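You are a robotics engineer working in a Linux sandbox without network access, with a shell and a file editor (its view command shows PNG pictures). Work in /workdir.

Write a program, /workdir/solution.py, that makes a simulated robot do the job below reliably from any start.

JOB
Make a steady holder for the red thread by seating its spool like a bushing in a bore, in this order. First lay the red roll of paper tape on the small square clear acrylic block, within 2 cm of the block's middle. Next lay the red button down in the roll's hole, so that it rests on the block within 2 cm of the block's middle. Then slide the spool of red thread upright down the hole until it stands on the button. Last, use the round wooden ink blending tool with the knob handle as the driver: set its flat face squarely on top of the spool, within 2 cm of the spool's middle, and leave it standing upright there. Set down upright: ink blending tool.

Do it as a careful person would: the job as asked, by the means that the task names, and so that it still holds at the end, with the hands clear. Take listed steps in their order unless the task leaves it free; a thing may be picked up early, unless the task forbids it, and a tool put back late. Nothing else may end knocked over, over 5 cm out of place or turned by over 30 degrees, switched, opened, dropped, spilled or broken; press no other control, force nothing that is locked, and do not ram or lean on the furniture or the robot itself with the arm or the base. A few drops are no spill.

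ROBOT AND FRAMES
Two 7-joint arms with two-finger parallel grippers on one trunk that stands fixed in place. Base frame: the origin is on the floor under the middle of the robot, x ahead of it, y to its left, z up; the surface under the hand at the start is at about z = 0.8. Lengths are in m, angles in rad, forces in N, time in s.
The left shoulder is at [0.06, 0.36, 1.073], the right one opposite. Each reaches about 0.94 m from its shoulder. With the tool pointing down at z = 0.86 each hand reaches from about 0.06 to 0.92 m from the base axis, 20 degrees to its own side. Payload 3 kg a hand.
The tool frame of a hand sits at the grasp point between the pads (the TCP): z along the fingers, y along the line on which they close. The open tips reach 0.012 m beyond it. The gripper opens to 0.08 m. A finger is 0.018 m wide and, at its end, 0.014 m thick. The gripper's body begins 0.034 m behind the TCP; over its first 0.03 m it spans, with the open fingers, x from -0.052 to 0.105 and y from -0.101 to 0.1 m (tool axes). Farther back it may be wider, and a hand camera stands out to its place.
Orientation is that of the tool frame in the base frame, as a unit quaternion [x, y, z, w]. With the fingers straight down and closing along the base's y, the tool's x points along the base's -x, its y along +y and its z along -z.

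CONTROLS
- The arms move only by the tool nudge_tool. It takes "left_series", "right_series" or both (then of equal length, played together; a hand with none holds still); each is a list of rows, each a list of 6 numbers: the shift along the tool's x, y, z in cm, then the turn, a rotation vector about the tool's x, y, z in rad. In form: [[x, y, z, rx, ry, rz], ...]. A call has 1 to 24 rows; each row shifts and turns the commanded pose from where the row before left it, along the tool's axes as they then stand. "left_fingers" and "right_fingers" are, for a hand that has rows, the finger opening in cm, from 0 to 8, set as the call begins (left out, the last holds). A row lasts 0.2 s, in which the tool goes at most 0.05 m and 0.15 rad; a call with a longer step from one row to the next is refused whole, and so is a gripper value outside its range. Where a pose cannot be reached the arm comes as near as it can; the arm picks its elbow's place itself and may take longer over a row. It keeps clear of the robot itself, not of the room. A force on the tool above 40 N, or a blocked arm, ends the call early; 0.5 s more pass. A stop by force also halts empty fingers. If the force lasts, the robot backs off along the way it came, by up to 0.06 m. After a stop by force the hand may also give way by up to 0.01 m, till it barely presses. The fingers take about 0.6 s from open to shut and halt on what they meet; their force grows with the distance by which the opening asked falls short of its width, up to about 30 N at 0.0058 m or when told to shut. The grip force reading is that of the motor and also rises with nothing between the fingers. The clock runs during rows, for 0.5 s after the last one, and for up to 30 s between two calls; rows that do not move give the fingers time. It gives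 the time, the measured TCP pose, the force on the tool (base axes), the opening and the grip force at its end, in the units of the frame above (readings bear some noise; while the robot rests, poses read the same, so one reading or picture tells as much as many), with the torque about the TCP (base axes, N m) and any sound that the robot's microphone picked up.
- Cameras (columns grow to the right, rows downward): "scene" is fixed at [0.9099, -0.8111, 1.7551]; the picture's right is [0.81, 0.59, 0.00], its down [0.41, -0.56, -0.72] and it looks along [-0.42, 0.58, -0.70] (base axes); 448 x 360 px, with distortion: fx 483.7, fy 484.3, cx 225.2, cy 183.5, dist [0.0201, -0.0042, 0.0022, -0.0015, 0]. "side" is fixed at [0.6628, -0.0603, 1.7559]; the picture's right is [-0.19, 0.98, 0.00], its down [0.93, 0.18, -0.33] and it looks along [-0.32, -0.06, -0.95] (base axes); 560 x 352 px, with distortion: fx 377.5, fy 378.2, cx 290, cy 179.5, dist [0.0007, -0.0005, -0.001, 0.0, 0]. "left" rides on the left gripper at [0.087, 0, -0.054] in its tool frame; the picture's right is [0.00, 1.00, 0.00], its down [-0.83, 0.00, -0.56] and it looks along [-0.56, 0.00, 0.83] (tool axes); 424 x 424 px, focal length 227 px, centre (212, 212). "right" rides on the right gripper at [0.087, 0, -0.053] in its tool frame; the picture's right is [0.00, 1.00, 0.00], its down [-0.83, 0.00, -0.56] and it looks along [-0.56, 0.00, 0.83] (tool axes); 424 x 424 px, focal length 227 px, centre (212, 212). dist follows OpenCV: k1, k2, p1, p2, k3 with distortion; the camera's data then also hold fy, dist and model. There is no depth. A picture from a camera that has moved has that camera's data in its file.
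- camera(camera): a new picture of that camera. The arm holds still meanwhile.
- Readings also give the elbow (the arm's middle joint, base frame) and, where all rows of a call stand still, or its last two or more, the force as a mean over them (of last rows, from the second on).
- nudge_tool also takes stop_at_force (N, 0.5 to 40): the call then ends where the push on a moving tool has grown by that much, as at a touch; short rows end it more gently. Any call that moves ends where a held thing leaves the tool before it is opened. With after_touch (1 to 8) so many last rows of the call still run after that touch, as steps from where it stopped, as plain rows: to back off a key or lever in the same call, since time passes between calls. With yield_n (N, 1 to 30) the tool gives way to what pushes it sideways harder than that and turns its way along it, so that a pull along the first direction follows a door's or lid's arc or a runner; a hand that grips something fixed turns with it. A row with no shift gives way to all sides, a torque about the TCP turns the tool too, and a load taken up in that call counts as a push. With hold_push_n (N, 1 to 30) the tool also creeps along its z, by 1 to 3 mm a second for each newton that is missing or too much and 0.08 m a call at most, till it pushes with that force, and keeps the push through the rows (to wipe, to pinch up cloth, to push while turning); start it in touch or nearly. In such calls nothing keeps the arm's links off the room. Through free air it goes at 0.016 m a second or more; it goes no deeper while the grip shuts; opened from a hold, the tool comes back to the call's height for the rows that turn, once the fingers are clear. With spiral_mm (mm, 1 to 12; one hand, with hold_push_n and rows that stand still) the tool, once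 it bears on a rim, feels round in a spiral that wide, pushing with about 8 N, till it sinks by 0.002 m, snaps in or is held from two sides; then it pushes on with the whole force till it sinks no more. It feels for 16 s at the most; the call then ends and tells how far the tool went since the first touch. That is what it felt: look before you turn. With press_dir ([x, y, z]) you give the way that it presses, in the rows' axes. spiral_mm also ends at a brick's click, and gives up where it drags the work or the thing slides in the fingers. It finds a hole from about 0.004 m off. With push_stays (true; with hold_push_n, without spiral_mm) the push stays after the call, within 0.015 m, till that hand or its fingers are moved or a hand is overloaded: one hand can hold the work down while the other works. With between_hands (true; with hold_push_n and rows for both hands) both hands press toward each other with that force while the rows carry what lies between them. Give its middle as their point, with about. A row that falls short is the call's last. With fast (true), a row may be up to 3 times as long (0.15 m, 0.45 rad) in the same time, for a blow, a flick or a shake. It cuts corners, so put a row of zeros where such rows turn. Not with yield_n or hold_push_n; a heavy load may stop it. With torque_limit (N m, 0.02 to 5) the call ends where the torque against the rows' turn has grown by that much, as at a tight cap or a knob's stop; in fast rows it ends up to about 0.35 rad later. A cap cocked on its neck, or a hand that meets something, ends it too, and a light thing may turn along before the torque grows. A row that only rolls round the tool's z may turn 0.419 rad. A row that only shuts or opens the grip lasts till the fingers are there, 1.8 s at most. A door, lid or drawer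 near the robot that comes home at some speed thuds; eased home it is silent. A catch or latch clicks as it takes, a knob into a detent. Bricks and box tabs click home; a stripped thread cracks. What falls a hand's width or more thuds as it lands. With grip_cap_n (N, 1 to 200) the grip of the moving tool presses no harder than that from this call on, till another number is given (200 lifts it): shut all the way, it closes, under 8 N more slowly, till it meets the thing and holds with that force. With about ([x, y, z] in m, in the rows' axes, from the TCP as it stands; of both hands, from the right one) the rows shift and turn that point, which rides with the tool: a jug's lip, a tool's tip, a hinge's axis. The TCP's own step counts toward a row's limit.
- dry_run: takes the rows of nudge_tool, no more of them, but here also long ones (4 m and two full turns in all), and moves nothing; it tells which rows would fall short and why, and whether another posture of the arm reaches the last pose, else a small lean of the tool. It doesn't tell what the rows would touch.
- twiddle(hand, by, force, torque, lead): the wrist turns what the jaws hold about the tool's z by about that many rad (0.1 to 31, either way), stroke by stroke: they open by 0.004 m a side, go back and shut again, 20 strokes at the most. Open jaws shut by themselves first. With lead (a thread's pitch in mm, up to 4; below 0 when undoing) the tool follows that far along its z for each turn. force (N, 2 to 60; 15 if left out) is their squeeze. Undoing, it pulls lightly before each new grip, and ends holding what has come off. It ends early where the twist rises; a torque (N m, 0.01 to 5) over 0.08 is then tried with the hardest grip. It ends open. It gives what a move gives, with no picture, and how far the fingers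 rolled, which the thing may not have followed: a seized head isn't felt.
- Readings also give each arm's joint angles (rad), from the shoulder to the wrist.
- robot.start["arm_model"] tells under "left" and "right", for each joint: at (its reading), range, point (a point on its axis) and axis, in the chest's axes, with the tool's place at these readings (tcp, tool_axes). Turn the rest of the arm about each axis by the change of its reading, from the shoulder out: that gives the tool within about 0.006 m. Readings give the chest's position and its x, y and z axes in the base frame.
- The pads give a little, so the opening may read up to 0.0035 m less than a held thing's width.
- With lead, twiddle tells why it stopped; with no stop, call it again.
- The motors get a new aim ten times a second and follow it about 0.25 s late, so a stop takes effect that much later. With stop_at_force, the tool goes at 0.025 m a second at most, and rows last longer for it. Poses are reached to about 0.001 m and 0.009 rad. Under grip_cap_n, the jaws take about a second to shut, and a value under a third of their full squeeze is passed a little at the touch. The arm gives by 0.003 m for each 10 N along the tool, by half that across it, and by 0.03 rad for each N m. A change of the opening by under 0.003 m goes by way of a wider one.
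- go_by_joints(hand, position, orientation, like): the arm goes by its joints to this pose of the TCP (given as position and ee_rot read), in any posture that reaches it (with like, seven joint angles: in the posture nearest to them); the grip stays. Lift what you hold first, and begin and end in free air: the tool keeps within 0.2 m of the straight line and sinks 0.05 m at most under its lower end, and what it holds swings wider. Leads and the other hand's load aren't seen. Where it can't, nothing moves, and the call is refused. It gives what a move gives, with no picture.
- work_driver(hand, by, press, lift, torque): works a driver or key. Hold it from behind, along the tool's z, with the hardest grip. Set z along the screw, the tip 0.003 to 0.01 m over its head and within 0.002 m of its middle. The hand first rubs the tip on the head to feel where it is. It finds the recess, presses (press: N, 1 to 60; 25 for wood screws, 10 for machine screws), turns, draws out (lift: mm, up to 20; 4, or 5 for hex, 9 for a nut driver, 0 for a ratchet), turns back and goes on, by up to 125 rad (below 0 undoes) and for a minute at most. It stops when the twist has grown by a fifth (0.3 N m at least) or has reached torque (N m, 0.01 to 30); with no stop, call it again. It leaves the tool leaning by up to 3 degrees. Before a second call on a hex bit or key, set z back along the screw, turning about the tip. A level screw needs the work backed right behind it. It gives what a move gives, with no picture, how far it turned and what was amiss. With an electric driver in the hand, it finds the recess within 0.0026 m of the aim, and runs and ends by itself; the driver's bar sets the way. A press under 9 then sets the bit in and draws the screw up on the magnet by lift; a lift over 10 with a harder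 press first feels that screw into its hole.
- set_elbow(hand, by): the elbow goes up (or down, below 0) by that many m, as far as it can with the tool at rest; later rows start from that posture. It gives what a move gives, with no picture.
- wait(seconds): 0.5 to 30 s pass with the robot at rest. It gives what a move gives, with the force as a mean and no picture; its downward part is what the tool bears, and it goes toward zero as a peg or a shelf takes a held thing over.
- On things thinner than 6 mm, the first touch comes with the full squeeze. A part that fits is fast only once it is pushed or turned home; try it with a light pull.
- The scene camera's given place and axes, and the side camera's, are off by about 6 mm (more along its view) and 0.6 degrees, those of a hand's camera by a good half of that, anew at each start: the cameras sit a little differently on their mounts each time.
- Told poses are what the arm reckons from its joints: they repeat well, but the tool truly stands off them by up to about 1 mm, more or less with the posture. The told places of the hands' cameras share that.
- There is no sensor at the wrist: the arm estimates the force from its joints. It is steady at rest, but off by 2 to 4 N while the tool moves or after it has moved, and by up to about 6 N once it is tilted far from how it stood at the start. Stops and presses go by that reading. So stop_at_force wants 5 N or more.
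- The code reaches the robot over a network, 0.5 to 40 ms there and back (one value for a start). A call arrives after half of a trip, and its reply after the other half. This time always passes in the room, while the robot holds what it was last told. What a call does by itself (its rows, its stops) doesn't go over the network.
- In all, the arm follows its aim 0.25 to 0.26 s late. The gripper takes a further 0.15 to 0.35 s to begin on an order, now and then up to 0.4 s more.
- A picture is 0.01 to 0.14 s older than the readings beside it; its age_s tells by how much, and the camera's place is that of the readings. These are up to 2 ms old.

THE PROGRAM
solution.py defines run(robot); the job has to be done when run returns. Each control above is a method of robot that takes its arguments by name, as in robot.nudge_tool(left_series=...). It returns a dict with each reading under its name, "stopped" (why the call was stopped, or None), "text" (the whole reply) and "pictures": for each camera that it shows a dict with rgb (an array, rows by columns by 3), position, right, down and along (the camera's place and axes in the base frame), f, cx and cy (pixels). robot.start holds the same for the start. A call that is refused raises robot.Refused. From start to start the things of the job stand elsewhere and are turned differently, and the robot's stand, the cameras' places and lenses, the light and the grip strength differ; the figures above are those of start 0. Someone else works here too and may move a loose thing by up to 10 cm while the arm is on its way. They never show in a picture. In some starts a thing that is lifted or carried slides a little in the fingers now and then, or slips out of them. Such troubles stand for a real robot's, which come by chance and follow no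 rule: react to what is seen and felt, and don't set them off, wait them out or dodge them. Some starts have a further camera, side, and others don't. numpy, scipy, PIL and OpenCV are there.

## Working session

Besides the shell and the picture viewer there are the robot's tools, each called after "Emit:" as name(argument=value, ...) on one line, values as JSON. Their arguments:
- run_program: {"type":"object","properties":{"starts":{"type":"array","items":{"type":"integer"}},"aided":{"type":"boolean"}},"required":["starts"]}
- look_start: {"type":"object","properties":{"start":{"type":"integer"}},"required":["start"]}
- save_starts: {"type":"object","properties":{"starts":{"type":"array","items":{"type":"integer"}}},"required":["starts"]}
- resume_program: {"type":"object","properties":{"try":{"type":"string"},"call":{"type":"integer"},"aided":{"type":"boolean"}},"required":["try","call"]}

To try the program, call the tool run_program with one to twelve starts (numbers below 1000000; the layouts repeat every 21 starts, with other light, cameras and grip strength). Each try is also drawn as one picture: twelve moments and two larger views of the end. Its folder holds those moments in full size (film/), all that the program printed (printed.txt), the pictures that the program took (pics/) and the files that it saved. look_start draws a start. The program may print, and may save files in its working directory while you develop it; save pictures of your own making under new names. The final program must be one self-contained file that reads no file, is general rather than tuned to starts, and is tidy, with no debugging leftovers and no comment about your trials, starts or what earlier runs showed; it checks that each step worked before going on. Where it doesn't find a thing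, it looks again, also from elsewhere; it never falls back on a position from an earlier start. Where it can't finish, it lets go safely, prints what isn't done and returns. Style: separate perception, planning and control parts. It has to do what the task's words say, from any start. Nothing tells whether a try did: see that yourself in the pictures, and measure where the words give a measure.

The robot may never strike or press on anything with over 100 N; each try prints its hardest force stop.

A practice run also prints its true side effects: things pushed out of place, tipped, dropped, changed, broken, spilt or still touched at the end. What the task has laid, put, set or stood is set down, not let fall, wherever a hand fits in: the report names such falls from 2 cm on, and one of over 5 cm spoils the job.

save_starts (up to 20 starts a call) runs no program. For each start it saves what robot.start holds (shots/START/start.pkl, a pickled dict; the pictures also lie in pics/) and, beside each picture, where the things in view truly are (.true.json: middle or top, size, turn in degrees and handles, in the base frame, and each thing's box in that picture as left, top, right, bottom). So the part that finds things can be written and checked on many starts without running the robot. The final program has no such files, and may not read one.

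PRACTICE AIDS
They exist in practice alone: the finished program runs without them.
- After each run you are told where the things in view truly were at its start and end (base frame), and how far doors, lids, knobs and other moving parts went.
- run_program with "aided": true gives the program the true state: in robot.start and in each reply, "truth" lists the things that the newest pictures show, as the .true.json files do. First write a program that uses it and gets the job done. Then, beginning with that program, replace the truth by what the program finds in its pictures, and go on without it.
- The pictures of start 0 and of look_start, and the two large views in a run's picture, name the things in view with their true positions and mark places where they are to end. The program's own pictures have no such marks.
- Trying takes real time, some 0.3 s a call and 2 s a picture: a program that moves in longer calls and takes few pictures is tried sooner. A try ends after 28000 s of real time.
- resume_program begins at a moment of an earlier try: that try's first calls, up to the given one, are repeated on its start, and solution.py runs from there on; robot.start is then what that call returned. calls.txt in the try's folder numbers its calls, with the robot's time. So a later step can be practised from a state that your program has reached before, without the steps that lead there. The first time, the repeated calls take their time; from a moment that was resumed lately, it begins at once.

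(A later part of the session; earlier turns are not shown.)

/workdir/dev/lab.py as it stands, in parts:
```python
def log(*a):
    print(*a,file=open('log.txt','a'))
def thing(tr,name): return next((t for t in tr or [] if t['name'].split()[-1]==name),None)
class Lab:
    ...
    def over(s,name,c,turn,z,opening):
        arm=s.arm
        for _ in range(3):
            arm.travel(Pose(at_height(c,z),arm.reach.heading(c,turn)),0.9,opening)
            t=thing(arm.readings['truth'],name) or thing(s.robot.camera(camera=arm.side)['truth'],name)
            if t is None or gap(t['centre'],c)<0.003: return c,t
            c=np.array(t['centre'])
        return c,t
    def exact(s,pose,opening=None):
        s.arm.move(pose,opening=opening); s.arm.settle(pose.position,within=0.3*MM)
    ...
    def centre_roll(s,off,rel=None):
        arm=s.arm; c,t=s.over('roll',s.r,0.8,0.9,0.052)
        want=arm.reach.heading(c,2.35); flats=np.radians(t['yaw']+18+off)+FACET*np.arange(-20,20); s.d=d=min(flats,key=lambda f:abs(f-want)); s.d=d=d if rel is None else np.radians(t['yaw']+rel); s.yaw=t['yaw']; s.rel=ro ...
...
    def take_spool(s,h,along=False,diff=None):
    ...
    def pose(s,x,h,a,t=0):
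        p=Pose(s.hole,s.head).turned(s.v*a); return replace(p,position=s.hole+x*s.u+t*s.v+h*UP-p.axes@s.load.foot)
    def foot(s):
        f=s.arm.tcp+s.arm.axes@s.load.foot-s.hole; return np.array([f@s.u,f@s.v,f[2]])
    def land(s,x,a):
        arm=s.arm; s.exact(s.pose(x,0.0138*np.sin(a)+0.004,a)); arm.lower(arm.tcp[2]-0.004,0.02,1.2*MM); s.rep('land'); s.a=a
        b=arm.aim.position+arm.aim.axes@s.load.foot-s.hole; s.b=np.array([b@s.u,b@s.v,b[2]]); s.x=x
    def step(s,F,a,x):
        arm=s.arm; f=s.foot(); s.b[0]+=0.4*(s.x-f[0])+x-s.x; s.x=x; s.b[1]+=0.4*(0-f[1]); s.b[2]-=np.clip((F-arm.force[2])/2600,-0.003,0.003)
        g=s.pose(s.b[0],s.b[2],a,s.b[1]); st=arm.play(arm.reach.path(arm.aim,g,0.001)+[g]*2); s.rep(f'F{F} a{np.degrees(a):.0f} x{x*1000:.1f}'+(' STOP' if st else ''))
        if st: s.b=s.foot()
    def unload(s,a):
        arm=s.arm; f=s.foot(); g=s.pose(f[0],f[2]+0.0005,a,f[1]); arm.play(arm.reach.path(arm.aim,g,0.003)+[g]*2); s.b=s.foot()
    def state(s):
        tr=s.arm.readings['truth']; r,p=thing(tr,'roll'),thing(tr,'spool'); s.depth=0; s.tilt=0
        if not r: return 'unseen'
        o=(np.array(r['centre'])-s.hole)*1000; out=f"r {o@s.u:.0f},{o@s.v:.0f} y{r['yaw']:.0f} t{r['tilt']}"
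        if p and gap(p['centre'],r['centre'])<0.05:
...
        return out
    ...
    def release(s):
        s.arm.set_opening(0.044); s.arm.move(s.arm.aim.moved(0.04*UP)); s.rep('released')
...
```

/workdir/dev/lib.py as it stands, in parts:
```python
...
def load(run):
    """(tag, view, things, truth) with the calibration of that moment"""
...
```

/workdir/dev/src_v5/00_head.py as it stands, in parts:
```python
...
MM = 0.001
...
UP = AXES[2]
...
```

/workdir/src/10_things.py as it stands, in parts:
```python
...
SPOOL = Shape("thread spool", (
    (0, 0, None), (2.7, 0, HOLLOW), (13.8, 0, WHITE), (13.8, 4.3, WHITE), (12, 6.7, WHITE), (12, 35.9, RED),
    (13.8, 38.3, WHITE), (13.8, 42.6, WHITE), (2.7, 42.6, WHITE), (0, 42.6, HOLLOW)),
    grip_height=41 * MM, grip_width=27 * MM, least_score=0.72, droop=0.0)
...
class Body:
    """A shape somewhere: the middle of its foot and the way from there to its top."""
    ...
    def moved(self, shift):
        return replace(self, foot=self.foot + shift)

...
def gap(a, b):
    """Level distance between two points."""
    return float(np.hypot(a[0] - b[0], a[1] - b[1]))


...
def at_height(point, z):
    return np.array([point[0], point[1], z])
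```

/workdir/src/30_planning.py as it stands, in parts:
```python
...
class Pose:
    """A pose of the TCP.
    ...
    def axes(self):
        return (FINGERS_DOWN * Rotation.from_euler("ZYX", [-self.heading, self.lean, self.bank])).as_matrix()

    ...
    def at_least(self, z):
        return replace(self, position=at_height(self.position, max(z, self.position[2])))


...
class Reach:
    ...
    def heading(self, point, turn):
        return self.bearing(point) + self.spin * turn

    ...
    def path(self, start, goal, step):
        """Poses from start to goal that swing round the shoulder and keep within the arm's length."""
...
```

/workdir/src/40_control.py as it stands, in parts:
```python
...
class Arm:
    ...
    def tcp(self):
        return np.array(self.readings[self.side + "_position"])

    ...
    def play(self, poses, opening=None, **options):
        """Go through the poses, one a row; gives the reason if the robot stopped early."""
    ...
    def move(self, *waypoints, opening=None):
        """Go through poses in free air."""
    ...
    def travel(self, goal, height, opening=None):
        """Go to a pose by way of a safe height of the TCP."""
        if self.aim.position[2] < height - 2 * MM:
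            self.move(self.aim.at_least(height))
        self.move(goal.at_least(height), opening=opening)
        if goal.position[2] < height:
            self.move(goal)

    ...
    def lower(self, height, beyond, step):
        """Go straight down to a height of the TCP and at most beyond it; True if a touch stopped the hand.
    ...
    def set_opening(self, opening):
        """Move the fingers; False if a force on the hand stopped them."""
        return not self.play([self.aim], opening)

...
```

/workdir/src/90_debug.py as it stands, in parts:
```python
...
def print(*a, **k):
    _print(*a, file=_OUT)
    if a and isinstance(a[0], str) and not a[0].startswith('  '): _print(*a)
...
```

```bash
cd /workdir; cat dev/lab.py; cat dev/y.sh; cat src/00_head.py src/10_things.py; cat src/40_control.py
```

```text
def log(*a):
    print(*a,file=open('log.txt','a'))
def thing(tr,name): return next((t for t in tr or [] if t['name'].split()[-1]==name),None)
class Lab:
    def __init__(s,robot):
        s.n,(_,side,r,sp)=min(CANDS.items(),key=lambda kv:np.abs(np.array(kv[1][0])-robot.start['pictures']['scene']['position']).sum())
        s.robot=robot; s.base=0.8; s.arm=Arm(robot,side); s.r=np.array(r); s.sp=np.array(sp)
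        o=Arm(robot,'left' if side=='right' else 'right'); o.play(o.reach.path(o.aim,parking_pose(o.side),FAST_STEP))
    def over(s,name,c,turn,z,opening):
        arm=s.arm
        for _ in range(3):
            arm.travel(Pose(at_height(c,z),arm.reach.heading(c,turn)),0.9,opening)
            t=thing(arm.readings['truth'],name) or thing(s.robot.camera(camera=arm.side)['truth'],name)
            if t is None or gap(t['centre'],c)<0.003: return c,t
            c=np.array(t['centre'])
        return c,t
    def exact(s,pose,opening=None):
        s.arm.move(pose,opening=opening); s.arm.settle(pose.position,within=0.3*MM)
    def near(s,c,a):
        r=s.arm.reach; return r.heading(c,(r.spin*(a-r.bearing(c)))%np.pi)
    def centre_roll(s,off,rel=None):
        arm=s.arm; c,t=s.over('roll',s.r,0.8,0.9,0.052)
        want=arm.reach.heading(c,2.35); flats=np.radians(t['yaw']+18+off)+FACET*np.arange(-20,20); s.d=d=min(flats,key=lambda f:abs(f-want)); s.d=d=d if rel is None else np.radians(t['yaw']+rel); s.yaw=t['yaw']; s.rel=round(np.degrees(d)-t['yaw'])%360; s.u=level(d); s.v=np.cross(UP,s.u); s.d=d=s.near(c,d); z=s.base-0.8
        arm.move(Pose(at_height(c,0.85+z),d-arm.reach.spin*np.pi/2),Pose(at_height(c,0.819+z),d-arm.reach.spin*np.pi/2)); arm.set_opening(0); a=arm.tcp@s.u; arm.set_opening(0.052)
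        arm.move(Pose(at_height(c,0.819+z),d)); arm.set_opening(0); b=arm.tcp@s.v; arm.set_opening(0.052)
        s.hole=a*s.u+b*s.v+(0.815+z)*UP; arm.move(arm.aim.at_least(0.9)); s.rep('roll')
    def take_spool(s,h,along=False,diff=None):
        arm=s.arm; c,t=s.over('spool',s.sp,0.0,0.9,0.044); h0=arm.aim.heading
        if diff is not None:
            h0=s.near(c,s.d-np.radians(s.yaw+diff-t['yaw']))-arm.reach.spin*np.pi/2; arm.move(Pose(at_height(c,0.9),h0))
        arm.move(Pose(at_height(c,0.841),h0)); arm.set_opening(0); y=arm.axes[:,1]; a=arm.tcp@y; arm.set_opening(0.044)
        arm.move(Pose(at_height(c,0.8+h),h0+arm.reach.spin*np.pi/2)); arm.set_opening(0); x=arm.axes[:,0]
        foot=at_height(arm.tcp,0.8); foot=foot+y*(a-foot@y); arm.take(Body(SPOOL,foot)); log('w',arm.opening,'load',arm.load.foot.round(4))
        s.load=arm.load; arm.load=None
        s.head=s.d-(arm.reach.spin*np.pi/2 if along else 0)
        arm.move(arm.aim.moved(0.085*UP)); arm.move(s.pose(0,0.02,0).moved(0.03*UP))
    def pose(s,x,h,a,t=0):
        p=Pose(s.hole,s.head).turned(s.v*a); return replace(p,position=s.hole+x*s.u+t*s.v+h*UP-p.axes@s.load.foot)
    def foot(s):
        f=s.arm.tcp+s.arm.axes@s.load.foot-s.hole; return np.array([f@s.u,f@s.v,f[2]])
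    def land(s,x,a):
        arm=s.arm; s.exact(s.pose(x,0.0138*np.sin(a)+0.004,a)); arm.lower(arm.tcp[2]-0.004,0.02,1.2*MM); s.rep('land'); s.a=a
        b=arm.aim.position+arm.aim.axes@s.load.foot-s.hole; s.b=np.array([b@s.u,b@s.v,b[2]]); s.x=x
    def step(s,F,a,x):
        arm=s.arm; f=s.foot(); s.b[0]+=0.4*(s.x-f[0])+x-s.x; s.x=x; s.b[1]+=0.4*(0-f[1]); s.b[2]-=np.clip((F-arm.force[2])/2600,-0.003,0.003)
        g=s.pose(s.b[0],s.b[2],a,s.b[1]); st=arm.play(arm.reach.path(arm.aim,g,0.001)+[g]*2); s.rep(f'F{F} a{np.degrees(a):.0f} x{x*1000:.1f}'+(' STOP' if st else ''))
        if st: s.b=s.foot()
    def unload(s,a):
        arm=s.arm; f=s.foot(); g=s.pose(f[0],f[2]+0.0005,a,f[1]); arm.play(arm.reach.path(arm.aim,g,0.003)+[g]*2); s.b=s.foot()
    def state(s):
        tr=s.arm.readings['truth']; r,p=thing(tr,'roll'),thing(tr,'spool'); s.depth=0; s.tilt=0
        if not r: return 'unseen'
        o=(np.array(r['centre'])-s.hole)*1000; out=f"r {o@s.u:.0f},{o@s.v:.0f} y{r['yaw']:.0f} t{r['tilt']}"
        if p and gap(p['centre'],r['centre'])<0.05:
            d=(np.array(p['centre'])-r['centre'])*1000; a=np.radians(p['tilt']); s.tilt=p['tilt']; s.depth=-(p['centre'][2]*1000-21.45*np.cos(a)-15-1000*s.base)
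            out+=f" sp t{p['tilt']} x{d@s.u-21.45*np.sin(a):.1f} v{d@s.v:.0f} h{-s.depth:.1f} y{p['yaw']:.0f}"
        return out
    def rep(s,tag):
        F=s.arm.force; log(tag,'|',*( (s.foot()*1000).round(1) if hasattr(s,'load') else ()),'| F',round(F@s.u),round(F@s.v),round(F[2]),'|',s.state(),'w',round(s.arm.opening*1000,1))
    def release(s):
        s.arm.set_opening(0.044); s.arm.move(s.arm.aim.moved(0.04*UP)); s.rep('released')
    def finger(s,x,top,turn=0):
        s.load=Body(SPOOL,np.array([0,0,FINGERTIP])); s.head=s.d-turn*s.arm.reach.spin; arm=s.arm
        arm.move(s.pose(x,top+0.02,0),opening=0.0); s.exact(s.pose(x,top+0.004,0)); arm.lower(arm.tcp[2]-0.004,0.006,1.2*MM); s.rep('touch')
        b=arm.aim.position+arm.aim.axes@s.load.foot-s.hole; s.b=np.array([b@s.u,b@s.v,b[2]]); s.x=x
R=np.radians
def inhand(L,off,h,along,a,a2):
    L.centre_roll(off); L.take_spool(h,along); x=-0.0006*np.sin(a)/0.5
    L.land(x,a)
    for F in (12,18,24,30,33,33):
        L.step(F,a,x)
        if L.tilt>np.degrees(a)+14 or L.depth>3.5: break
    else:
        for dx in (0.001,0.002,0,-0.001,-0.002,0):
            L.step(32,a,x+dx)
            if L.depth>3.5: break
        else:
            for aa in np.linspace(a,a2,6)[1:]: L.step(32,aa,x)
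            a=a2
    L.unload(a); L.release()
def rock(L,off,x0):
    L.centre_roll(off); L.take_spool(0.041); L.land(x0,0); L.release(); L.finger(0.006,0.0429)
    for F in (12,20,26,30,30): L.step(F,0,0.006)
    for k in range(1,16):
        L.step(30,0,0.006+0.0016*k)
        if L.tilt>33 or L.depth>3.5: break
    L.unload(0); L.release()
def fall(L,off,a,x):
    L.centre_roll(off); L.take_spool(0.041); L.land(x,a); L.step(10,a,x); L.step(12,a,x); L.unload(a); L.release()
#!/bin/bash
cd /workdir; cat src/[0-4]*.py dev/cands.py dev/lab.py dev/$1 > solution.py; python3 -m py_compile solution.py
"""Build a thread holder: tape roll on the acrylic block, button in its hole, spool, blending tool.

Parts: the things (known shapes), perception (pictures to places), planning (places to hand poses),
control (hand poses to robot calls) and the job (the steps, their checks and their retries).
Lengths are in m, angles in rad and forces in N, all in the base frame unless said otherwise.
"""
from contextlib import suppress
from dataclasses import dataclass, field, replace
from functools import cached_property
from itertools import chain, product

import cv2
import numpy as np
from scipy.optimize import least_squares
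from scipy.spatial.transform import Rotation

MM = 0.001
AXES = np.eye(3)
UP = AXES[2]
TABLE_Z = 0.8
WORK_AREA = ((0.15, 1.0), (-0.6, 0.6))  # x and y limits within which things are looked for


class Trouble(Exception):
    """A step cannot be finished."""


class OutOfReach(Trouble):
    """An arm has come only near to the pose to which it was to go."""

    def __init__(self, side, pose):
        super().__init__(f"the {side} arm cannot reach {pose.position.round(3)}")
        self.side, self.pose = side, pose


class Slipped(Trouble):
    """A load has left the fingers; body is where it would have been had it stayed."""

    def __init__(self, body):
        super().__init__(f"the {body.shape.name} slipped out of the fingers")
        self.body = body


class Misplaced(Trouble):
    """A thing is not where its step was to leave it."""

    def __init__(self, shape, complaint):
        super().__init__(f"the {shape.name} {complaint}")
        self.shape = shape


# =====================================================================================
# The things
# =====================================================================================

# Colours as (green / red, blue / red, brightness against the table).
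TABLE = (0.87, 0.70, 1.0)
TAPE = (0.41, 0.44, 1.05)
TAPE_SIDE = (0.48, 0.45, 0.62)
CARDBOARD = (0.76, 0.58, 0.8)
HOLLOW = (0.84, 0.68, 0.48)
RED = (0.33, 0.28, 0.8)
WHITE = (0.99, 0.99, 1.3)
WOOD = (0.80, 0.57, 1.0)
FOAM = (0.91, 0.81, 0.6)


@dataclass(frozen=True)
class Shape:
    """A solid of revolution.

    The outline runs from the middle of the foot out, up and in to the middle of the top. Each
    entry is a point (radius, height) in mm and the colour of the band that leads to it.
    """
    name: str
    outline: tuple
    grip_height: float  # of the TCP over the foot
    grip_width: float   # what the gripper reads when it holds the thing there
    least_score: float  # a match below this is not the thing
    droop: float = None  # of its axis when it lies on its side; None if it does not tip over

    @property
    def tall(self):
        return self.droop is not None

    @property
    def radius(self):
        return MM * max(radius for radius, _, _ in self.outline)

    @property
    def height(self):
        return MM * max(height for _, height, _ in self.outline)


ROLL = Shape("tape roll", (
    (0, 0, None), (13.4, 0, HOLLOW), (15.5, 0, CARDBOARD), (20.8, 0, TAPE), (20.8, 15, TAPE_SIDE),
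    (15.5, 15, TAPE), (13.4, 15, CARDBOARD), (0, 15, HOLLOW)),
    grip_height=18 * MM, grip_width=40 * MM, least_score=0.72)
BUTTON = Shape("red button", (
    (0, 0, None), (10.2, 0, RED), (10.2, 3, RED), (0, 3, RED)),
    grip_height=13.8 * MM, grip_width=20.5 * MM, least_score=0.72)
SPOOL = Shape("thread spool", (
    (0, 0, None), (2.7, 0, HOLLOW), (13.8, 0, WHITE), (13.8, 4.3, WHITE), (12, 6.7, WHITE), (12, 35.9, RED),
    (13.8, 38.3, WHITE), (13.8, 42.6, WHITE), (2.7, 42.6, WHITE), (0, 42.6, HOLLOW)),
    grip_height=41 * MM, grip_width=27 * MM, least_score=0.72, droop=0.0)
TOOL = Shape("blending tool", (
    (0, 0, None), (15.8, 0, FOAM), (15.8, 9.4, FOAM), (15.5, 13.5, WOOD), (6, 16.5, WOOD), (5.2, 27, WOOD),
    (7.6, 39.5, WOOD), (10.3, 50.5, WOOD), (8.5, 61.5, WOOD), (3, 65, WOOD), (0, 65, WOOD)),
    grip_height=54 * MM, grip_width=19 * MM, least_score=0.6, droop=0.15)

SHAPES = (ROLL, BUTTON, SPOOL, TOOL)  # as they are stacked
FACET = np.pi / 5  # the roll has ten flat sides, outside and in
BLOCK_SIDE = 48 * MM
BLOCK_HEIGHT = 10 * MM
CONTACT_GAP = 0.35 * MM  # between the outlines of things that touch
ENTRY_SLANT = 0.55       # toward a flat side of the roll's hole, at which the spool's flange passes
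ENTRY_DEPTH = 4.3 * MM   # of the middle of its foot under the rim
CIRCLE = np.array([(np.cos(angle), np.sin(angle)) for angle in np.radians(np.arange(0, 360, 9))])


@dataclass(frozen=True)
class Body:
    """A shape somewhere: the middle of its foot and the way from there to its top."""
    shape: Shape
    foot: np.ndarray
    axis: np.ndarray = field(default_factory=UP.copy)
    score: float = 0.0  # how well it matched the picture in which it was found
    sunk: float = 0.0   # how much of it is down in a hole

    def point(self, height):
        return self.foot + height * self.axis

    def ring(self, radius, height):
        """Points on a circle round the axis."""
        return self.point(height) + radius * CIRCLE @ self.across

    @property
    def across(self):
        """Two unit vectors square to the axis."""
        return np.linalg.svd(self.axis[None])[2][1:]

    @property
    def middle(self):
        return self.point(self.shape.height / 2)

    @property
    def top(self):
        return self.point(self.shape.height)

    @property
    def tilt(self):
        """The rotation vector that takes the vertical to its axis."""
        sideways = np.cross(UP, self.axis)
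        size = np.linalg.norm(sideways)
        return sideways * np.arctan2(size, self.axis[2]) / max(size, 1e-9)

    @property
    def slant(self):
        return float(np.linalg.norm(self.tilt))

    @property
    def way(self):
        """The compass angle toward which it leans."""
        return float(np.arctan2(self.axis[1], self.axis[0]))

    @property
    def crest(self):
        """The highest point on the edge of its top."""
        return self.top + self.shape.radius * (np.sin(self.slant) * UP - np.cos(self.slant) * level(self.way))

    @property
    def lying(self):
        return self.slant > 0.8

    @property
    def ground(self):
        """The height of its lowest point."""
        spread = np.hypot(*self.axis[:2])
        return min(self.point(MM * height)[2] - MM * radius * spread for radius, height, _ in self.shape.outline)

    def moved(self, shift):
        return replace(self, foot=self.foot + shift)

    def turned(self, turn):
        """Turned round its middle by a rotation vector."""
        axis = Rotation.from_rotvec(turn).apply(self.axis)
        return replace(self, foot=self.middle - axis * self.shape.height / 2, axis=axis)


def resting(shape, lying):
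    """The ways in which a shape may rest on the table, with its middle over the origin."""
    if not lying:
        return [Body(shape, TABLE_Z * UP)]
    if not shape.tall:
        return []
    body = Body(shape, np.zeros(3), np.array([np.cos(shape.droop), 0.0, -np.sin(shape.droop)]))
    body = body.moved(at_height(-body.middle, TABLE_Z - body.ground))
    return [body.turned(angle * UP) for angle in np.radians(np.arange(0, 360 if shape.droop else 180, 30))]


def seated(roll):
    """The spool as it stands on the button in a roll."""
    return Body(SPOOL, roll.point(BUTTON.height + CONTACT_GAP), score=1.0, sunk=ROLL.height - BUTTON.height)


def entered(roll, way):
    """The spool as it leans in a roll with the edge of its lower flange on the button."""
    axis = np.sin(ENTRY_SLANT) * level(way) + np.cos(ENTRY_SLANT) * UP
    return Body(SPOOL, roll.top - 1.2 * MM * level(way) - ENTRY_DEPTH * UP, axis, score=1.0)


def gap(a, b):
    """Level distance between two points."""
    return float(np.hypot(a[0] - b[0], a[1] - b[1]))


def level(angle):
    """The level unit vector of a compass angle."""
    return np.array([np.cos(angle), np.sin(angle), 0.0])


def at_height(point, z):
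    return np.array([point[0], point[1], z])


# =====================================================================================
# Control
# =====================================================================================

FAST_STEP = 45 * MM   # per row of 0.2 s
CARRY_STEP = 16 * MM
TOUCH_FORCE = 6.0
WIDE_OPEN = 80 * MM
MOST_ROWS = 24
MOST_ROLL = 1.8    # of the third joint
DWELL_ROWS = 3     # for the arm to come to rest
SETTLE_GAIN = 0.7  # each stop scatters a little, so an error is not taken out in full


def row(start, end):
    """The step from one pose to the next as the robot takes it: in the tool's axes, in cm and rad."""
    turn = Rotation.from_matrix(start.axes.T @ end.axes).as_rotvec()
    return [*map(float, 100 * (end.position - start.position) @ start.axes), *map(float, turn)]


class Arm:
    """One arm with its gripper and camera. It keeps track of the pose that it was last told."""

    def __init__(self, robot, side):
        self.robot, self.side = robot, side
        self.readings = start = robot.start
        model = start["arm_model"][side]
        shoulder = np.array(start["chest position"]) + np.array(model["point"][1]) @ np.array(start["chest axes"])
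        self.reach = Reach(shoulder, float(np.sign(np.dot(model["axis"][6], model["tool_axes"][2]))))
        self.aim = Pose(self.tcp, 0.0)
        self.adopt_pose()
        self.camera = Camera(start["pictures"][side], self.tcp, self.axes)
        self.load = None  # the held body, in the tool frame

    @property
    def tcp(self):
        return np.array(self.readings[self.side + "_position"])

    @property
    def axes(self):
        return Rotation.from_quat(self.readings[self.side + "_ee_rot"]).as_matrix()

    @property
    def opening(self):
        return self.readings[self.side + "_width"]

    @property
    def force(self):
        return np.array(self.readings[self.side + "_contact_force"])

    @property
    def tip_height(self):
        """The height of the fingertips' lowest edge."""
        return self.tcp[2] - tip_depth(self.aim.lean)

    @property
    def wound_up(self):
        """Whether the upper arm has rolled so far that the arm can no longer follow everywhere."""
        return abs(self.readings[self.side + "_joint angles"][2]) > MOST_ROLL

    @property
    def carried(self):
        """The held body in the base frame, as a list of one or none."""
        if self.load is None:
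            return []
        return [replace(self.load, foot=self.tcp + self.axes @ self.load.foot, axis=self.axes @ self.load.axis)]

    def take(self, body):
        self.load = replace(body, foot=(body.foot - self.tcp) @ self.axes, axis=body.axis @ self.axes)

    def adopt_pose(self):
        """Take the measured pose as the aim, as the robot does when it is stopped."""
        self.aim = replace(self.aim, position=self.tcp).facing(self.axes)

    def play(self, poses, opening=None, **options):
        """Go through the poses, one a row; gives the reason if the robot stopped early."""
        for first in range(0, len(poses), MOST_ROWS):
            part = poses[first:first + MOST_ROWS]
            orders = {self.side + "_series": [row(*pair) for pair in zip([self.aim, *part], part)]}
            if opening is not None:
                orders[self.side + "_fingers"] = float(np.clip(100 * opening, 0, 8))
            try:
                self.readings = self.robot.nudge_tool(**orders, **options)
            except self.robot.Refused as refusal:
                raise Trouble(f"the robot refused a move ({refusal})") from refusal
            self.aim = part[-1]
            if self.readings["stopped"]:
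                self.adopt_pose()
                return self.readings["stopped"]
        return None

    def move(self, *waypoints, opening=None):
        """Go through poses in free air."""
        goal = waypoints[-1]
        for _ in range(3):
            step = FAST_STEP if self.load is None else CARRY_STEP
            legs = zip([self.aim, *waypoints], waypoints)
            poses = [pose for start, end in legs for pose in self.reach.path(start, end, step)]
            stopped = self.play(poses + [goal] * DWELL_ROWS, opening)
            turn = Rotation.from_matrix(goal.axes.T @ self.axes).magnitude()
            if not stopped and np.linalg.norm(self.tcp - goal.position) < 4 * MM and turn < 0.025:
                return self.check_load()
            self.adopt_pose()
            self.check_load()
            if stopped:
                raise Trouble(f"the {self.side} arm was stopped ({stopped})")
            waypoints = [goal]
        raise OutOfReach(self.side, goal)

    def travel(self, goal, height, opening=None):
        """Go to a pose by way of a safe height of the TCP."""
        if self.aim.position[2] < height - 2 * MM:
            self.move(self.aim.at_least(height))
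        self.move(goal.at_least(height), opening=opening)
        if goal.position[2] < height:
            self.move(goal)

    def unwind(self):
        """Take up the posture nearest to that of the start, with the hand coming back to where it is."""
        with suppress(self.robot.Refused):
            self.readings = self.robot.go_by_joints(hand=self.side, position=self.tcp.tolist(),
                                                    orientation=list(self.readings[self.side + "_ee_rot"]),
                                                    like=list(self.robot.start[self.side + "_joint angles"]))
            self.adopt_pose()

    def settle(self, position, local=np.zeros(3), within=0.4 * MM):
        """Take out the last level error of a point that is fixed in the tool frame."""
        for _ in range(4):
            error = at_height(position - self.tcp - self.axes @ local, 0.0)
            if np.linalg.norm(error) < within:
                break
            self.play([self.aim.moved(SETTLE_GAIN * error)] * (1 + DWELL_ROWS))

    def lower(self, height, beyond, step):
        """Go straight down to a height of the TCP and at most beyond it; True if a touch stopped the hand.

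        The force reading is rough, so a touch that comes early counts only if it comes twice.
        """
        while True:
            start, before = self.aim, self.tcp[2]
            goal = start.moved((height - beyond - before) * UP)
            stopped = self.play(self.reach.path(start, goal, step), stop_at_force=TOUCH_FORCE)
            if stopped and "on the row's line" in stopped:
                self.aim = replace(start, position=at_height(start.position, self.tcp[2]))
            self.check_load()
            if not stopped or self.tcp[2] < height + 1.5 * MM or self.tcp[2] > before - 1 * MM:
                return bool(stopped)

    def touch_down(self, height):
        """Lower the load till it stands, which it should with the TCP at about a height."""
        if not self.lower(height, beyond=20 * MM, step=1.2 * MM):
            raise Trouble(f"nothing was under the {self.load.shape.name}")

    def hop(self, shift):
        """Lift the load off what it stands on and set it down again a little aside."""
        height, lifted = self.tcp[2], self.aim.moved(2.5 * MM * UP)
        self.play([lifted] * 2 + [lifted.moved(shift)] * DWELL_ROWS)
        self.touch_down(height)

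    def set_opening(self, opening):
        """Move the fingers; False if a force on the hand stopped them."""
        return not self.play([self.aim], opening)

    def check_load(self):
        if self.load is not None and self.opening < self.load.shape.grip_width - 12 * MM:
            body, self.load = self.carried[0], None
            raise Slipped(body)

    def look(self):
        picture = self.robot.camera(camera=self.side)["pictures"][self.side]
        return View(np.asarray(picture["rgb"]), self.camera, self.tcp, self.axes, self.opening, self.carried)


class Press:
    """A steady push straight down with a hand that touches something.

    The arm gives under the load, also sideways, so its aim is led by the readings in small steps.
    """

    STIFFNESS = 3200.0  # N/m, no less than the arm's
    MOST_SINK = 2.5 * MM

    def __init__(self, arm, force):
        self.arm, self.force = arm, force
        self.spot = arm.tcp  # over which the hand is to stay
        self.unloaded = arm.aim

    @property
    def full(self):
        return self.arm.force[2] > 0.88 * self.force

    def step(self, shift=np.zeros(3)):
        arm = self.arm
        sink = np.clip((self.force - arm.force[2]) / self.STIFFNESS, -self.MOST_SINK, self.MOST_SINK)
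        goal = arm.aim.moved(shift + 0.3 * at_height(self.spot - arm.tcp, 0.0) - sink * UP)
        self.spot = self.spot + shift
        if arm.play(arm.reach.path(arm.aim, goal, 1 * MM) + [goal] * 2):
            self.spot = arm.tcp

    def build_up(self, lowest, shift=np.zeros(3)):
        """Step till the push is full; False if the fingertips get under a height first."""
        for _ in range(20):
            if self.full or self.arm.tip_height < lowest:
                break
            self.step(shift)
        return self.full

    def ease(self):
        """Take the push off with the hand staying where it is."""
        goal = replace(self.unloaded, position=self.arm.tcp + 0.5 * MM * UP)
        self.arm.play(self.arm.reach.path(self.arm.aim, goal, 3 * MM) + [goal] * 2)
```

```bash
cd /workdir; ls runs | tail -60 | tr '\n' ' '; echo; for r in runs/06[0-6]*; do if [ -f $r/log.txt ]; then n=$(wc -l < $r/log.txt); echo "$r $n"; fi; done | tail -50 | tr '\n' ';'; echo; cat runs/064*/log.txt | cut -c1-160 | head -70; grep -l "blending" dev/e*.py dev/f*.py
```

```text
048_start140 048_start141 049_start131 050_start131 051_start131 052_start131 053_start131 054_start131 055_start131 056_start131 057_start131 058_start131 059_start131 060_start131 060_start132 061_start131 062_start0 062_start11 062_start12 062_start13 062_start14 062_start17 062_start19 062_start21 062_start24 062_start3 062_start30 062_start9 063_start131 064_start131 065_start11 065_start14 065_start17 065_start19 065_start21 065_start24 065_start30 065_start9 066_start10 066_start11 066_start13 066_start131 066_start14 066_start17 066_start19 066_start21 066_start3 066_start30 067_start11 067_start13 067_start131 067_start14 067_start17 067_start19 067_start3 067_start30 067_start32 067_start34 067_start35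 067_start38 
runs/066_start10 2;runs/066_start11 34;runs/066_start13 32;runs/066_start131 31;runs/066_start14 18;runs/066_start17 28;runs/066_start19 32;runs/066_start21 13;runs/066_start3 32;runs/066_start30 33;
dev/e1.py
dev/e3.py
dev/e6.py
dev/f4.pycat: 'runs/064*/log.txt': No such file or directory
```

```bash
cd /workdir; cat runs/064_start131/printed.txt | cut -c1-170 | head -60; echo; cat dev/e6.py | head -50; for s in 11 131 35; do echo == $s; cat runs/067_start$s/log.txt | cut -c1-120 | tail -22; done
```

```text
0.0 0.0 F 0 0 0 roll [0.615, -0.059, 0.822] t0 sp t8 d[-1. -1. 28.] x-1.6 h-0.2 tool [0.61, -0.065, 0.904] t8 
[[-0.79, 0.6, 0.1], [0.61, 0.79, 0.09], [-0.02, 0.13, -0.99]] 0.019
3.5 0.4 F -1 0 2 roll [0.614, -0.059, 0.822] t1 sp t11 d[-2. -2. 28.] x-1.4 h-0.1 tool [0.607, -0.067, 0.904] t8 
8.0 0.4 F -1 0 2 roll [0.614, -0.059, 0.822] t1 sp t17 d[-3. -3. 27.] x-2.2 h-0.5 tool [0.603, -0.069, 0.904] t8 
12.0 -0.2 F -1 -0 1 roll [0.614, -0.059, 0.822] t1 sp t22 d[-5. -3. 26.] x-2.2 h-0.9 tool [0.599, -0.071, 0.903] t8 
12.1 -0.7 F -0 1 3 roll [0.615, -0.059, 0.822] t0 sp t23 d[-6. -3. 26.] x-1.7 h-0.7 tool [0.599, -0.071, 0.903] t8 
12.8 -1.0 F -0 1 5 roll [0.615, -0.059, 0.822] t0 sp t24 d[-6. -3. 26.] x-2.0 h-0.6 tool [0.599, -0.072, 0.903] t8 
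13.6 -1.4 F -1 0 6 roll [0.615, -0.059, 0.822] t0 sp t25 d[-6. -4. 25.] x-1.9 h-1.4 tool [0.598, -0.072, 0.902] t8 
14.3 -1.8 F 0 -1 8 roll [0.615, -0.059, 0.822] t0 sp t26 d[-6. -4. 25.] x-2.2 h-1.3 tool [0.598, -0.073, 0.902] t8 
15.4 -3.1 F 1 2 11 roll [0.615, -0.058, 0.822] t0 sp t26 d[-6. -5. 24.] x-1.8 h-2.3 tool [0.597, -0.074, 0.901] t9 
15.7 -3.8 F 2 2 10 roll [0.615, -0.058, 0.822] t0 sp t27 d[-6. -6. 23.] x-1.6 h-3.1 tool [0.597, -0.075, 0.9] t10 
16.2 -4.7 F 1 1 12 roll [0.615, -0.058, 0.821] t0 sp t27 d[-6. -6. 24.] x-1.6 h-3.1 tool [0.597, -0.075, 0.899] t10 
17.1 -5.4 F 2 1 12 roll [0.615, -0.058, 0.821] t0 sp t28 d[-6. -6. 23.] x-2.0 h-3.9 tool [0.597, -0.076, 0.898] t10 
17.3 -7.1 F 1 2 13 roll [0.615, -0.057, 0.821] t0 sp t29 d[-6. -7. 22.] x-1.8 h-4.8 tool [0.597, -0.076, 0.897] t11 
18.0 -8.0 F 2 2 13 roll [0.616, -0.057, 0.821] t0 sp t29 d[-7. -7. 21.] x-0.9 h-5.8 tool [0.596, -0.076, 0.896] t12 

def run(robot):
    R=A(robot,'right'); L=A(robot,'left')
    roll=truth('red paper tape roll')[0]; sp=truth('thread spool')[0]; tl=truth('ink blending tool')[0]; btn=truth('button')[0]
    at=lambda c,z:[c[0],c[1],z]
    def widths(H,c,z,yaws,op,name):
        for y in yaws:
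            H.go(at(c,z),down(y),say=False); H.grip(0,grip_cap_n=10); w1=W.last[H.side+'_width']
            t=[(x['centre'],x['yaw'],x['tilt']) for x in W.last['truth'] if x['name']==name][:1]
            H.grip(0,grip_cap_n=200); print('##',name,z,round(np.degrees(y)),w1,W.last[H.side+'_width'],t); H.grip(op)
    L.go([0.45,0.45,1.05],down(),say=False)
    R.go(at(roll,0.88),down(),f=6); R.pic('r'); widths(R,roll,0.816,np.radians([0,6,12,18,24,30,36,42]),6,'red paper tape roll'); R.go(at(roll,0.9))
    R.go(at(btn,0.9),down(),f=3.5); R.pic('b'); R.go(at(btn,0.82)); widths(R,btn,0.8136,np.radians([0,9,18,27,36]),3.5,'button'); R.go(at(btn,0.95)); R.go([0.45,-0.4,1.0])
    L.go(at(sp,0.92),down(0.3),f=5); L.pic('s'); widths(L,sp,0.847,np.radians([20,26,32,38,44,50,56]),5,'thread spool')
    for z in (0.838,0.828,0.824,0.818): widths(L,sp,z,np.radians([56]),5,'thread spool')
    L.go(at(sp,0.92)); L.go(at(tl,0.92),down(-1.2)); L.pic('t')
    for z in (0.872,0.866,0.860,0.854,0.848,0.842,0.836): widths(L,tl,z,[-1.2],5,'ink blending tool')
    L.pic('t')
    dump()
== 11
roll | | F 0 1 1 | r -0,0 y178 t0 w 51.9
w 0.0267 load [-0.     -0.      0.0404]
land | -1.2 0.2 -0.2 | F 1 0 2 | r -0,0 y178 t0 sp t10 x-0.9 v-0 h-0.1 y-157 w 26.7
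released | -0.7 0.5 39.8 | F 2 0 0 | r -0,0 y178 t0 sp t10 x-1.5 v0 h-0.1 y-157 w 43.7
touch | -13.3 0.4 44.1 | F 1 1 2 | r -0,0 y178 t0 sp t10 x-1.5 v0 h-0.1 y-157 w 0.0
drag | -10.6 0.4 44.3 | F 0 1 4 | r 0,-1 y177 t1 sp t12 x-1.5 v1 h0.0 y-157 w 0.0
drag | -7.4 0.2 44.8 | F 0 1 4 | r 0,-1 y178 t1 sp t16 x-1.5 v1 h0.4 y-157 w 0.0
drag | -4.1 0.6 44.9 | F 0 2 5 | r 0,-1 y178 t1 sp t20 x-1.5 v1 h0.8 y-158 w 0.0
drag | -2.9 0.9 45.2 | F 0 2 5 | r 0,-1 y178 t0 sp t22 x-1.5 v1 h1.1 y-158 w 0.0
F8 | -1.9 1.0 45.0 | F 0 2 6 | r 0,-1 y178 t0 sp t23 x-1.8 v1 h0.3 y-158 w 0.0
F12 | -1.4 1.1 44.9 | F 0 2 8 | r 0,-1 y178 t0 sp t24 x-2.1 v1 h0.4 y-159 w 0.0
F14 | -0.4 1.9 44.5 | F 1 3 11 | r 0,-1 y177 t0 sp t25 x-1.7 v2 h0.6 y-159 w 0.0
F16 | 1.2 1.1 43.3 | F 2 0 12 | r 0,-1 y177 t0 sp t28 x-2.1 v1 h0.1 y-159 w 0.0
F18 | 1.5 1.2 43.0 | F 3 0 14 | r 0,-1 y178 t0 sp t29 x-2.4 v1 h0.2 y-160 w 0.0
F20 | 0.9 1.3 42.6 | F 4 -1 17 | r 0,-1 y178 t0 sp t28 x-2.1 v1 h-0.9 y-160 w 0.0
F24 | 0.4 1.2 42.5 | F 4 -2 20 | r 0,-1 y178 t0 sp t28 x-2.1 v1 h-0.9 y-159 w 0.0
F26 | 0.5 1.4 42.3 | F 5 -1 23 | r -0,0 y178 t0 sp t29 x-2.4 v1 h-0.8 y-160 w 0.0
F26 | -0.1 1.6 42.3 | F 6 -2 25 | r -0,0 y178 t0 sp t28 x-2.9 v1 h-0.9 y-160 w 0.0
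up | -4.8 0.0 49.3 | F 0 1 0 | r -0,0 y178 t0 sp t24 x-2.3 v-0 h-0.6 y-158 w 0.0
== 131
roll | | F -1 -1 -1 | r 0,-0 y91 t0 w 52.1
w 0.0266 load [0.0002 0.0002 0.0413]
land | -1.3 -0.2 -1.0 | F 1 1 1 | r 0,-0 y91 t0 sp t10 x-2.3 v-0 h-0.1 y116 w 26.6
released | -1.0 0.3 39.0 | F 0 0 0 | r 0,-0 y91 t0 sp t15 x-1.9 v0 h-0.7 y117 w 43.7
touch | -10.2 0.0 42.9 | F 0 1 0 | r 0,-0 y91 t0 sp t15 x-1.9 v0 h-0.7 y117 w 0.0
drag | -6.8 -0.0 42.9 | F 0 0 2 | r 0,-0 y91 t0 sp t19 x-2.0 v-0 h-0.3 y116 w 0.0
drag | -4.9 0.1 43.2 | F 0 0 4 | r 0,-0 y91 t0 sp t21 x-2.7 v-0 h-1.0 y116 w 0.0
F8 | -3.9 0.4 42.9 | F 1 -1 6 | r 0,-0 y91 t0 sp t23 x-2.6 v0 h-0.7 y115 w 0.0
F12 | -3.5 0.3 42.8 | F 0 0 8 | r 0,-0 y91 t0 sp t23 x-2.6 v0 h-0.7 y115 w 0.0
F14 | -3.5 0.2 42.7 | F 0 0 11 | r 0,-0 y91 t0 sp t23 x-2.6 v0 h-0.7 y115 w 0.0
F16 | -2.6 0.7 42.2 | F 1 -1 13 | r 0,-0 y91 t0 sp t25 x-3.2 v0 h-0.4 y115 w 0.0
F18 | -3.1 0.8 42.1 | F 1 -2 16 | r 0,-0 y91 t0 sp t24 x-2.9 v0 h-0.6 y115 w 0.0
F20 | -2.9 0.7 42.0 | F 2 -1 18 | r 0,-0 y91 t0 sp t24 x-2.9 v0 h-0.6 y115 w 0.0
F24 | -1.7 0.8 42.0 | F 2 -2 20 | r 0,-0 y91 t0 sp t26 x-2.8 v1 h-1.3 y115 w 0.0
F26 | -1.8 1.0 41.9 | F 2 -1 24 | r -0,1 y91 t0 sp t26 x-2.2 v0 h-1.3 y115 w 0.0
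F26 | -2.0 1.1 41.8 | F 2 -2 26 | r -0,1 y91 t0 sp t25 x-1.9 v0 h-1.4 y115 w 0.0
up | 0.2 -0.1 48.1 | F 0 -1 -1 | r -0,1 y91 t0 sp t29 x-2.6 v-1 h-0.8 y114 w 0.0
== 35
roll 0.0409
roll | | F -2 0 -2 | r 0,0 y-134 t0 w 52.1
w 0.0267 load [-0.      0.0001  0.0417]
land | -0.6 -0.4 0.2 | F -1 -3 0 | r 0,-1 y-134 t0 sp t10 x-0.8 v0 h0.9 y40 w 26.7
released | -0.3 -0.1 40.1 | F -1 -2 -1 | r 0,-1 y-134 t0 sp t10 x-0.9 v1 h-0.1 y40 w 43.7
touch | -14.1 0.4 43.9 | F -1 -5 0 | r 0,-1 y-134 t1 sp t7 x-0.8 v1 h-0.3 y39 w 0.0
drag | -11.0 0.2 44.4 | F -1 -2 2 | r 1,-1 y-134 t1 sp t11 x-1.3 v1 h-0.1 y40 w 0.0
drag | -8.1 0.7 44.7 | F -2 -1 4 | r 1,-1 y-134 t1 sp t14 x-1.2 v1 h0.2 y40 w 0.0
drag | -4.9 0.5 45.0 | F -2 -2 4 | r 2,-1 y-134 t1 sp t17 x-1.3 v1 h0.5 y40 w 0.0
drag | -2.4 -0.1 45.4 | F -2 -1 4 | r 2,-2 y-134 t2 sp t20 x-1.4 v1 h0.8 y41 w 0.0
drag | -1.0 0.7 44.9 | F -4 -1 4 | r 2,-2 y-134 t1 sp t22 x-1.1 v1 h1.1 y41 w 0.0
F8 | -0.4 0.7 44.8 | F -1 1 8 | r 2,-2 y-134 t1 sp t22 x-1.2 v2 h0.1 y41 w 0.0
F12 | -0.3 0.7 44.7 | F -2 1 8 | r 3,-2 y-134 t1 sp t22 x-2.2 v2 h0.1 y41 w 0.0
F14 | -0.0 0.7 44.4 | F -3 0 12 | r 3,-2 y-135 t1 sp t22 x-1.1 v1 h0.1 y41 w 0.0
F16 | 0.6 0.3 44.5 | F -2 0 14 | r 4,-3 y-135 t2 sp t23 x-1.6 v2 h0.3 y41 w 0.0
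F18 | 1.0 0.1 44.4 | F -3 3 15 | r 4,-3 y-135 t2 sp t23 x-1.6 v2 h0.3 y41 w 0.0
F20 | 1.5 -0.4 44.3 | F -2 1 17 | r 4,-3 y-135 t2 sp t23 x-0.5 v1 h0.3 y41 w 0.0
F24 | 1.9 -0.4 44.2 | F -2 0 18 | r 4,-4 y-135 t1 sp t24 x-0.9 v2 h0.4 y41 w 0.0
F26 | 1.9 -0.6 44.1 | F -3 1 22 | r 5,-4 y-135 t1 sp t24 x-1.9 v2 h0.4 y41 w 0.0
F26 | 2.0 -1.0 44.0 | F -2 4 25 | r 5,-4 y-135 t1 sp t24 x-1.9 v2 h0.4 y41 w 0.0
up | 5.8 -0.5 48.6 | F 1 0 -3 | r 4,-5 y-135 t0 sp t180 x42.0 v17 h17.5 y-174 w 0.0
```

```bash
cd /workdir; grep -h "## ink" runs/00[0-9]*/printed.txt | cut -c1-80 | head -8
cat > dev/f5.py <<'EOF'
R=np.radians
def find(L,name,red=False):
    return np.array(next(t['centre'] for t in L.robot.start['truth'] if t['name']==name and not(red and t['yaw']==-90)))
def pick(L,name,c,z,opening,turn=0.0):
    c,t=L.over(name,c,turn,0.92,opening) if name!='button' else (c,None); arm=L.arm
    h=arm.reach.heading(c,turn); arm.travel(Pose(at_height(c,z+0.01),h),0.92,opening); L.exact(Pose(at_height(c,z),h)); arm.set_opening(0); log(name,arm.opening); arm.move(arm.aim.at_least(0.95))
def onblock(L):
    arm=L.arm; b=find(L,'small acrylic block'); pick(L,'roll',L.r,0.819,0.056); h=arm.reach.heading(b,0)
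    arm.travel(Pose(at_height(b,0.838),h),0.95); arm.lower(0.833,0.004,1.2*MM); arm.set_opening(0.056); arm.move(arm.aim.at_least(0.92)); L.r=b; L.base=0.814
def bad(L):
    r=thing(L.arm.readings['truth'],'roll'); return L.tilt>38 or (r and gap(r['centre'],L.hole)>0.012)
_rep=Lab.rep
def rep(s,tag):
    t=thing(s.arm.readings['truth'],'tool'); _rep(s,tag+(f" T{t['tilt']}" if t else ''))
Lab.rep=rep
def rebase(L,foot):
    L.load=Body(SPOOL,foot); arm=L.arm; b=arm.aim.position+arm.aim.axes@L.load.foot-L.hole; L.b=np.array([b@L.u,b@L.v,b[2]]); L.x=L.foot()[0]
def setup(L,block,grip,along,off,rel=None):
    if block: onblock(L)
    L.centre_roll(0,rel); L.take_spool(0.041); L.land(0,0); L.release(); arm=L.arm
    arm.move(arm.aim.at_least(0.93)); pick(L,'tool',find(L,'ink blending tool'),0.8+grip,0.04,1.0)
    L.head=L.d-(arm.reach.spin*np.pi/2 if along else 0); L.ul=L.u@Pose(L.hole,L.head).axes; L.grip=grip
    L.load=Body(SPOOL,np.array([0,0,grip+0.0429])-off*L.ul)
    arm.move(L.pose(0,0.04,0)); L.exact(L.pose(0,0.005,0)); arm.lower(arm.tcp[2]-0.005,0.006,1.2*MM); L.rep('touch'); rebase(L,L.load.foot); L.x=0
fx=lambda a:-0.0055*np.sin(a)
def upright(L,block,grip,along,blow):
    setup(L,block,grip,along,0); arm=L.arm
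    for F in (10,18,26,32,35,36): L.step(F,0,0)
    if L.depth<3 and blow:
        base=arm.aim
        for d in (0.003,0.006,0.009):
            st=arm.play([base.moved(-d*UP),base.moved(-d*UP),base]); L.rep(f'blow{d}'); log(st)
            if L.depth>3 or bad(L): break
            if st: arm.play(arm.reach.path(arm.aim,base,0.002)+[base]); L.rep('back')
        rebase(L,L.load.foot)
    a=0
    if L.depth<3 and not blow:
        for tw in (0.3,-0.3,0):
            L.head+=tw; L.step(34,0,0); L.head-=tw
    if L.depth<3:
        for a in R(np.arange(2,21,2)):
            L.step(32,a,fx(a))
            if L.depth>4 or bad(L): break
    for a in np.arange(a,-0.03,-0.035):
        a=max(a,0); L.step(33,a,fx(a)/2)
        if bad(L): break
    for _ in range(3): L.step(34,a,0)
    L.unload(a); arm.move(arm.aim.moved(0.02*UP)); L.rep('up')
def hybrid(L,grip,along,off,top,back,rel=None):
    setup(L,1,grip,along,off,rel); arm=L.arm
    for a in R(np.linspace(0,top,7)): L.step(4,a,fx(a))
    crest=np.array([0,0,grip])+(-0.01375-off)*L.ul; rebase(L,crest); x=L.x
    for b in np.linspace(a,R(back),5)[1:]: L.step(4,b,x)
    z0=L.foot()[2]
    for F in (8,12,14,16,18,20,22,24,26,28):
        L.step(F,b,x)
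        if z0-L.foot()[2]>0.006 or bad(L): break
    if L.depth>3:
        for k in range(9):
            x-=0.002; L.step(min(31,F+3*k),b*max(0,1-k/5),max(x,-0.0145))
            if bad(L): break
        for k in range(5):
            x-=0.002; L.step(31,0,max(x,-0.0145))
            if bad(L) or L.tilt<2: break
    L.unload(0); arm.move(arm.aim.moved(0.02*UP)); L.rep('up')
def run(robot):
    L=Lab(robot)
    a={131:(upright,1,0.054,1,0),17:(upright,1,0.054,1,1),11:(upright,1,0.033,1,0),30:(upright,1,0.033,1,1),13:(upright,0,0.054,0,1),35:(upright,0,0.033,0,0),
       3:(hybrid,0.054,1,-0.008,25,0),38:(hybrid,0.054,0,-0.008,25,0),19:(hybrid,0.033,1,-0.008,25,0),34:(hybrid,0.054,1,-0.011,25,0),14:(hybrid,0.054,1,-0.008,25,8),32:(hybrid,0.054,1,-0.008,25,0,0)}[L.n]
    log(a[0].__name__,a[1:]); a[0](L,*a[1:]); print(a[0].__name__,a[1:],L.state())
EOF
dev/y.sh f5.py
```

```text
## ink blending tool 0.872 -69 0.0173 0.0165 [([0.366, 0.137, 0.833], 111.0, 1)]
## ink blending tool 0.866 -69 0.0187 0.018 [([0.366, 0.137, 0.833], 111.0, 1)]
## ink blending tool 0.86 -69 0.0195 0.019 [([0.366, 0.137, 0.833], 111.0, 1)]
## ink blending tool 0.854 -69 0.0195 0.019 [([0.366, 0.137, 0.833], 111.0, 0)]
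## ink blending tool 0.848 -69 0.0198 0.0192 [([0.366, 0.137, 0.833], 111.0, 0)]
## ink blending tool 0.842 -69 0.0195 0.019 [([0.366, 0.137, 0.833], 111.0, 0)]
## ink blending tool 0.836 -69 0.0163 0.016 [([0.366, 0.137, 0.833], 111.0, 0)]
```

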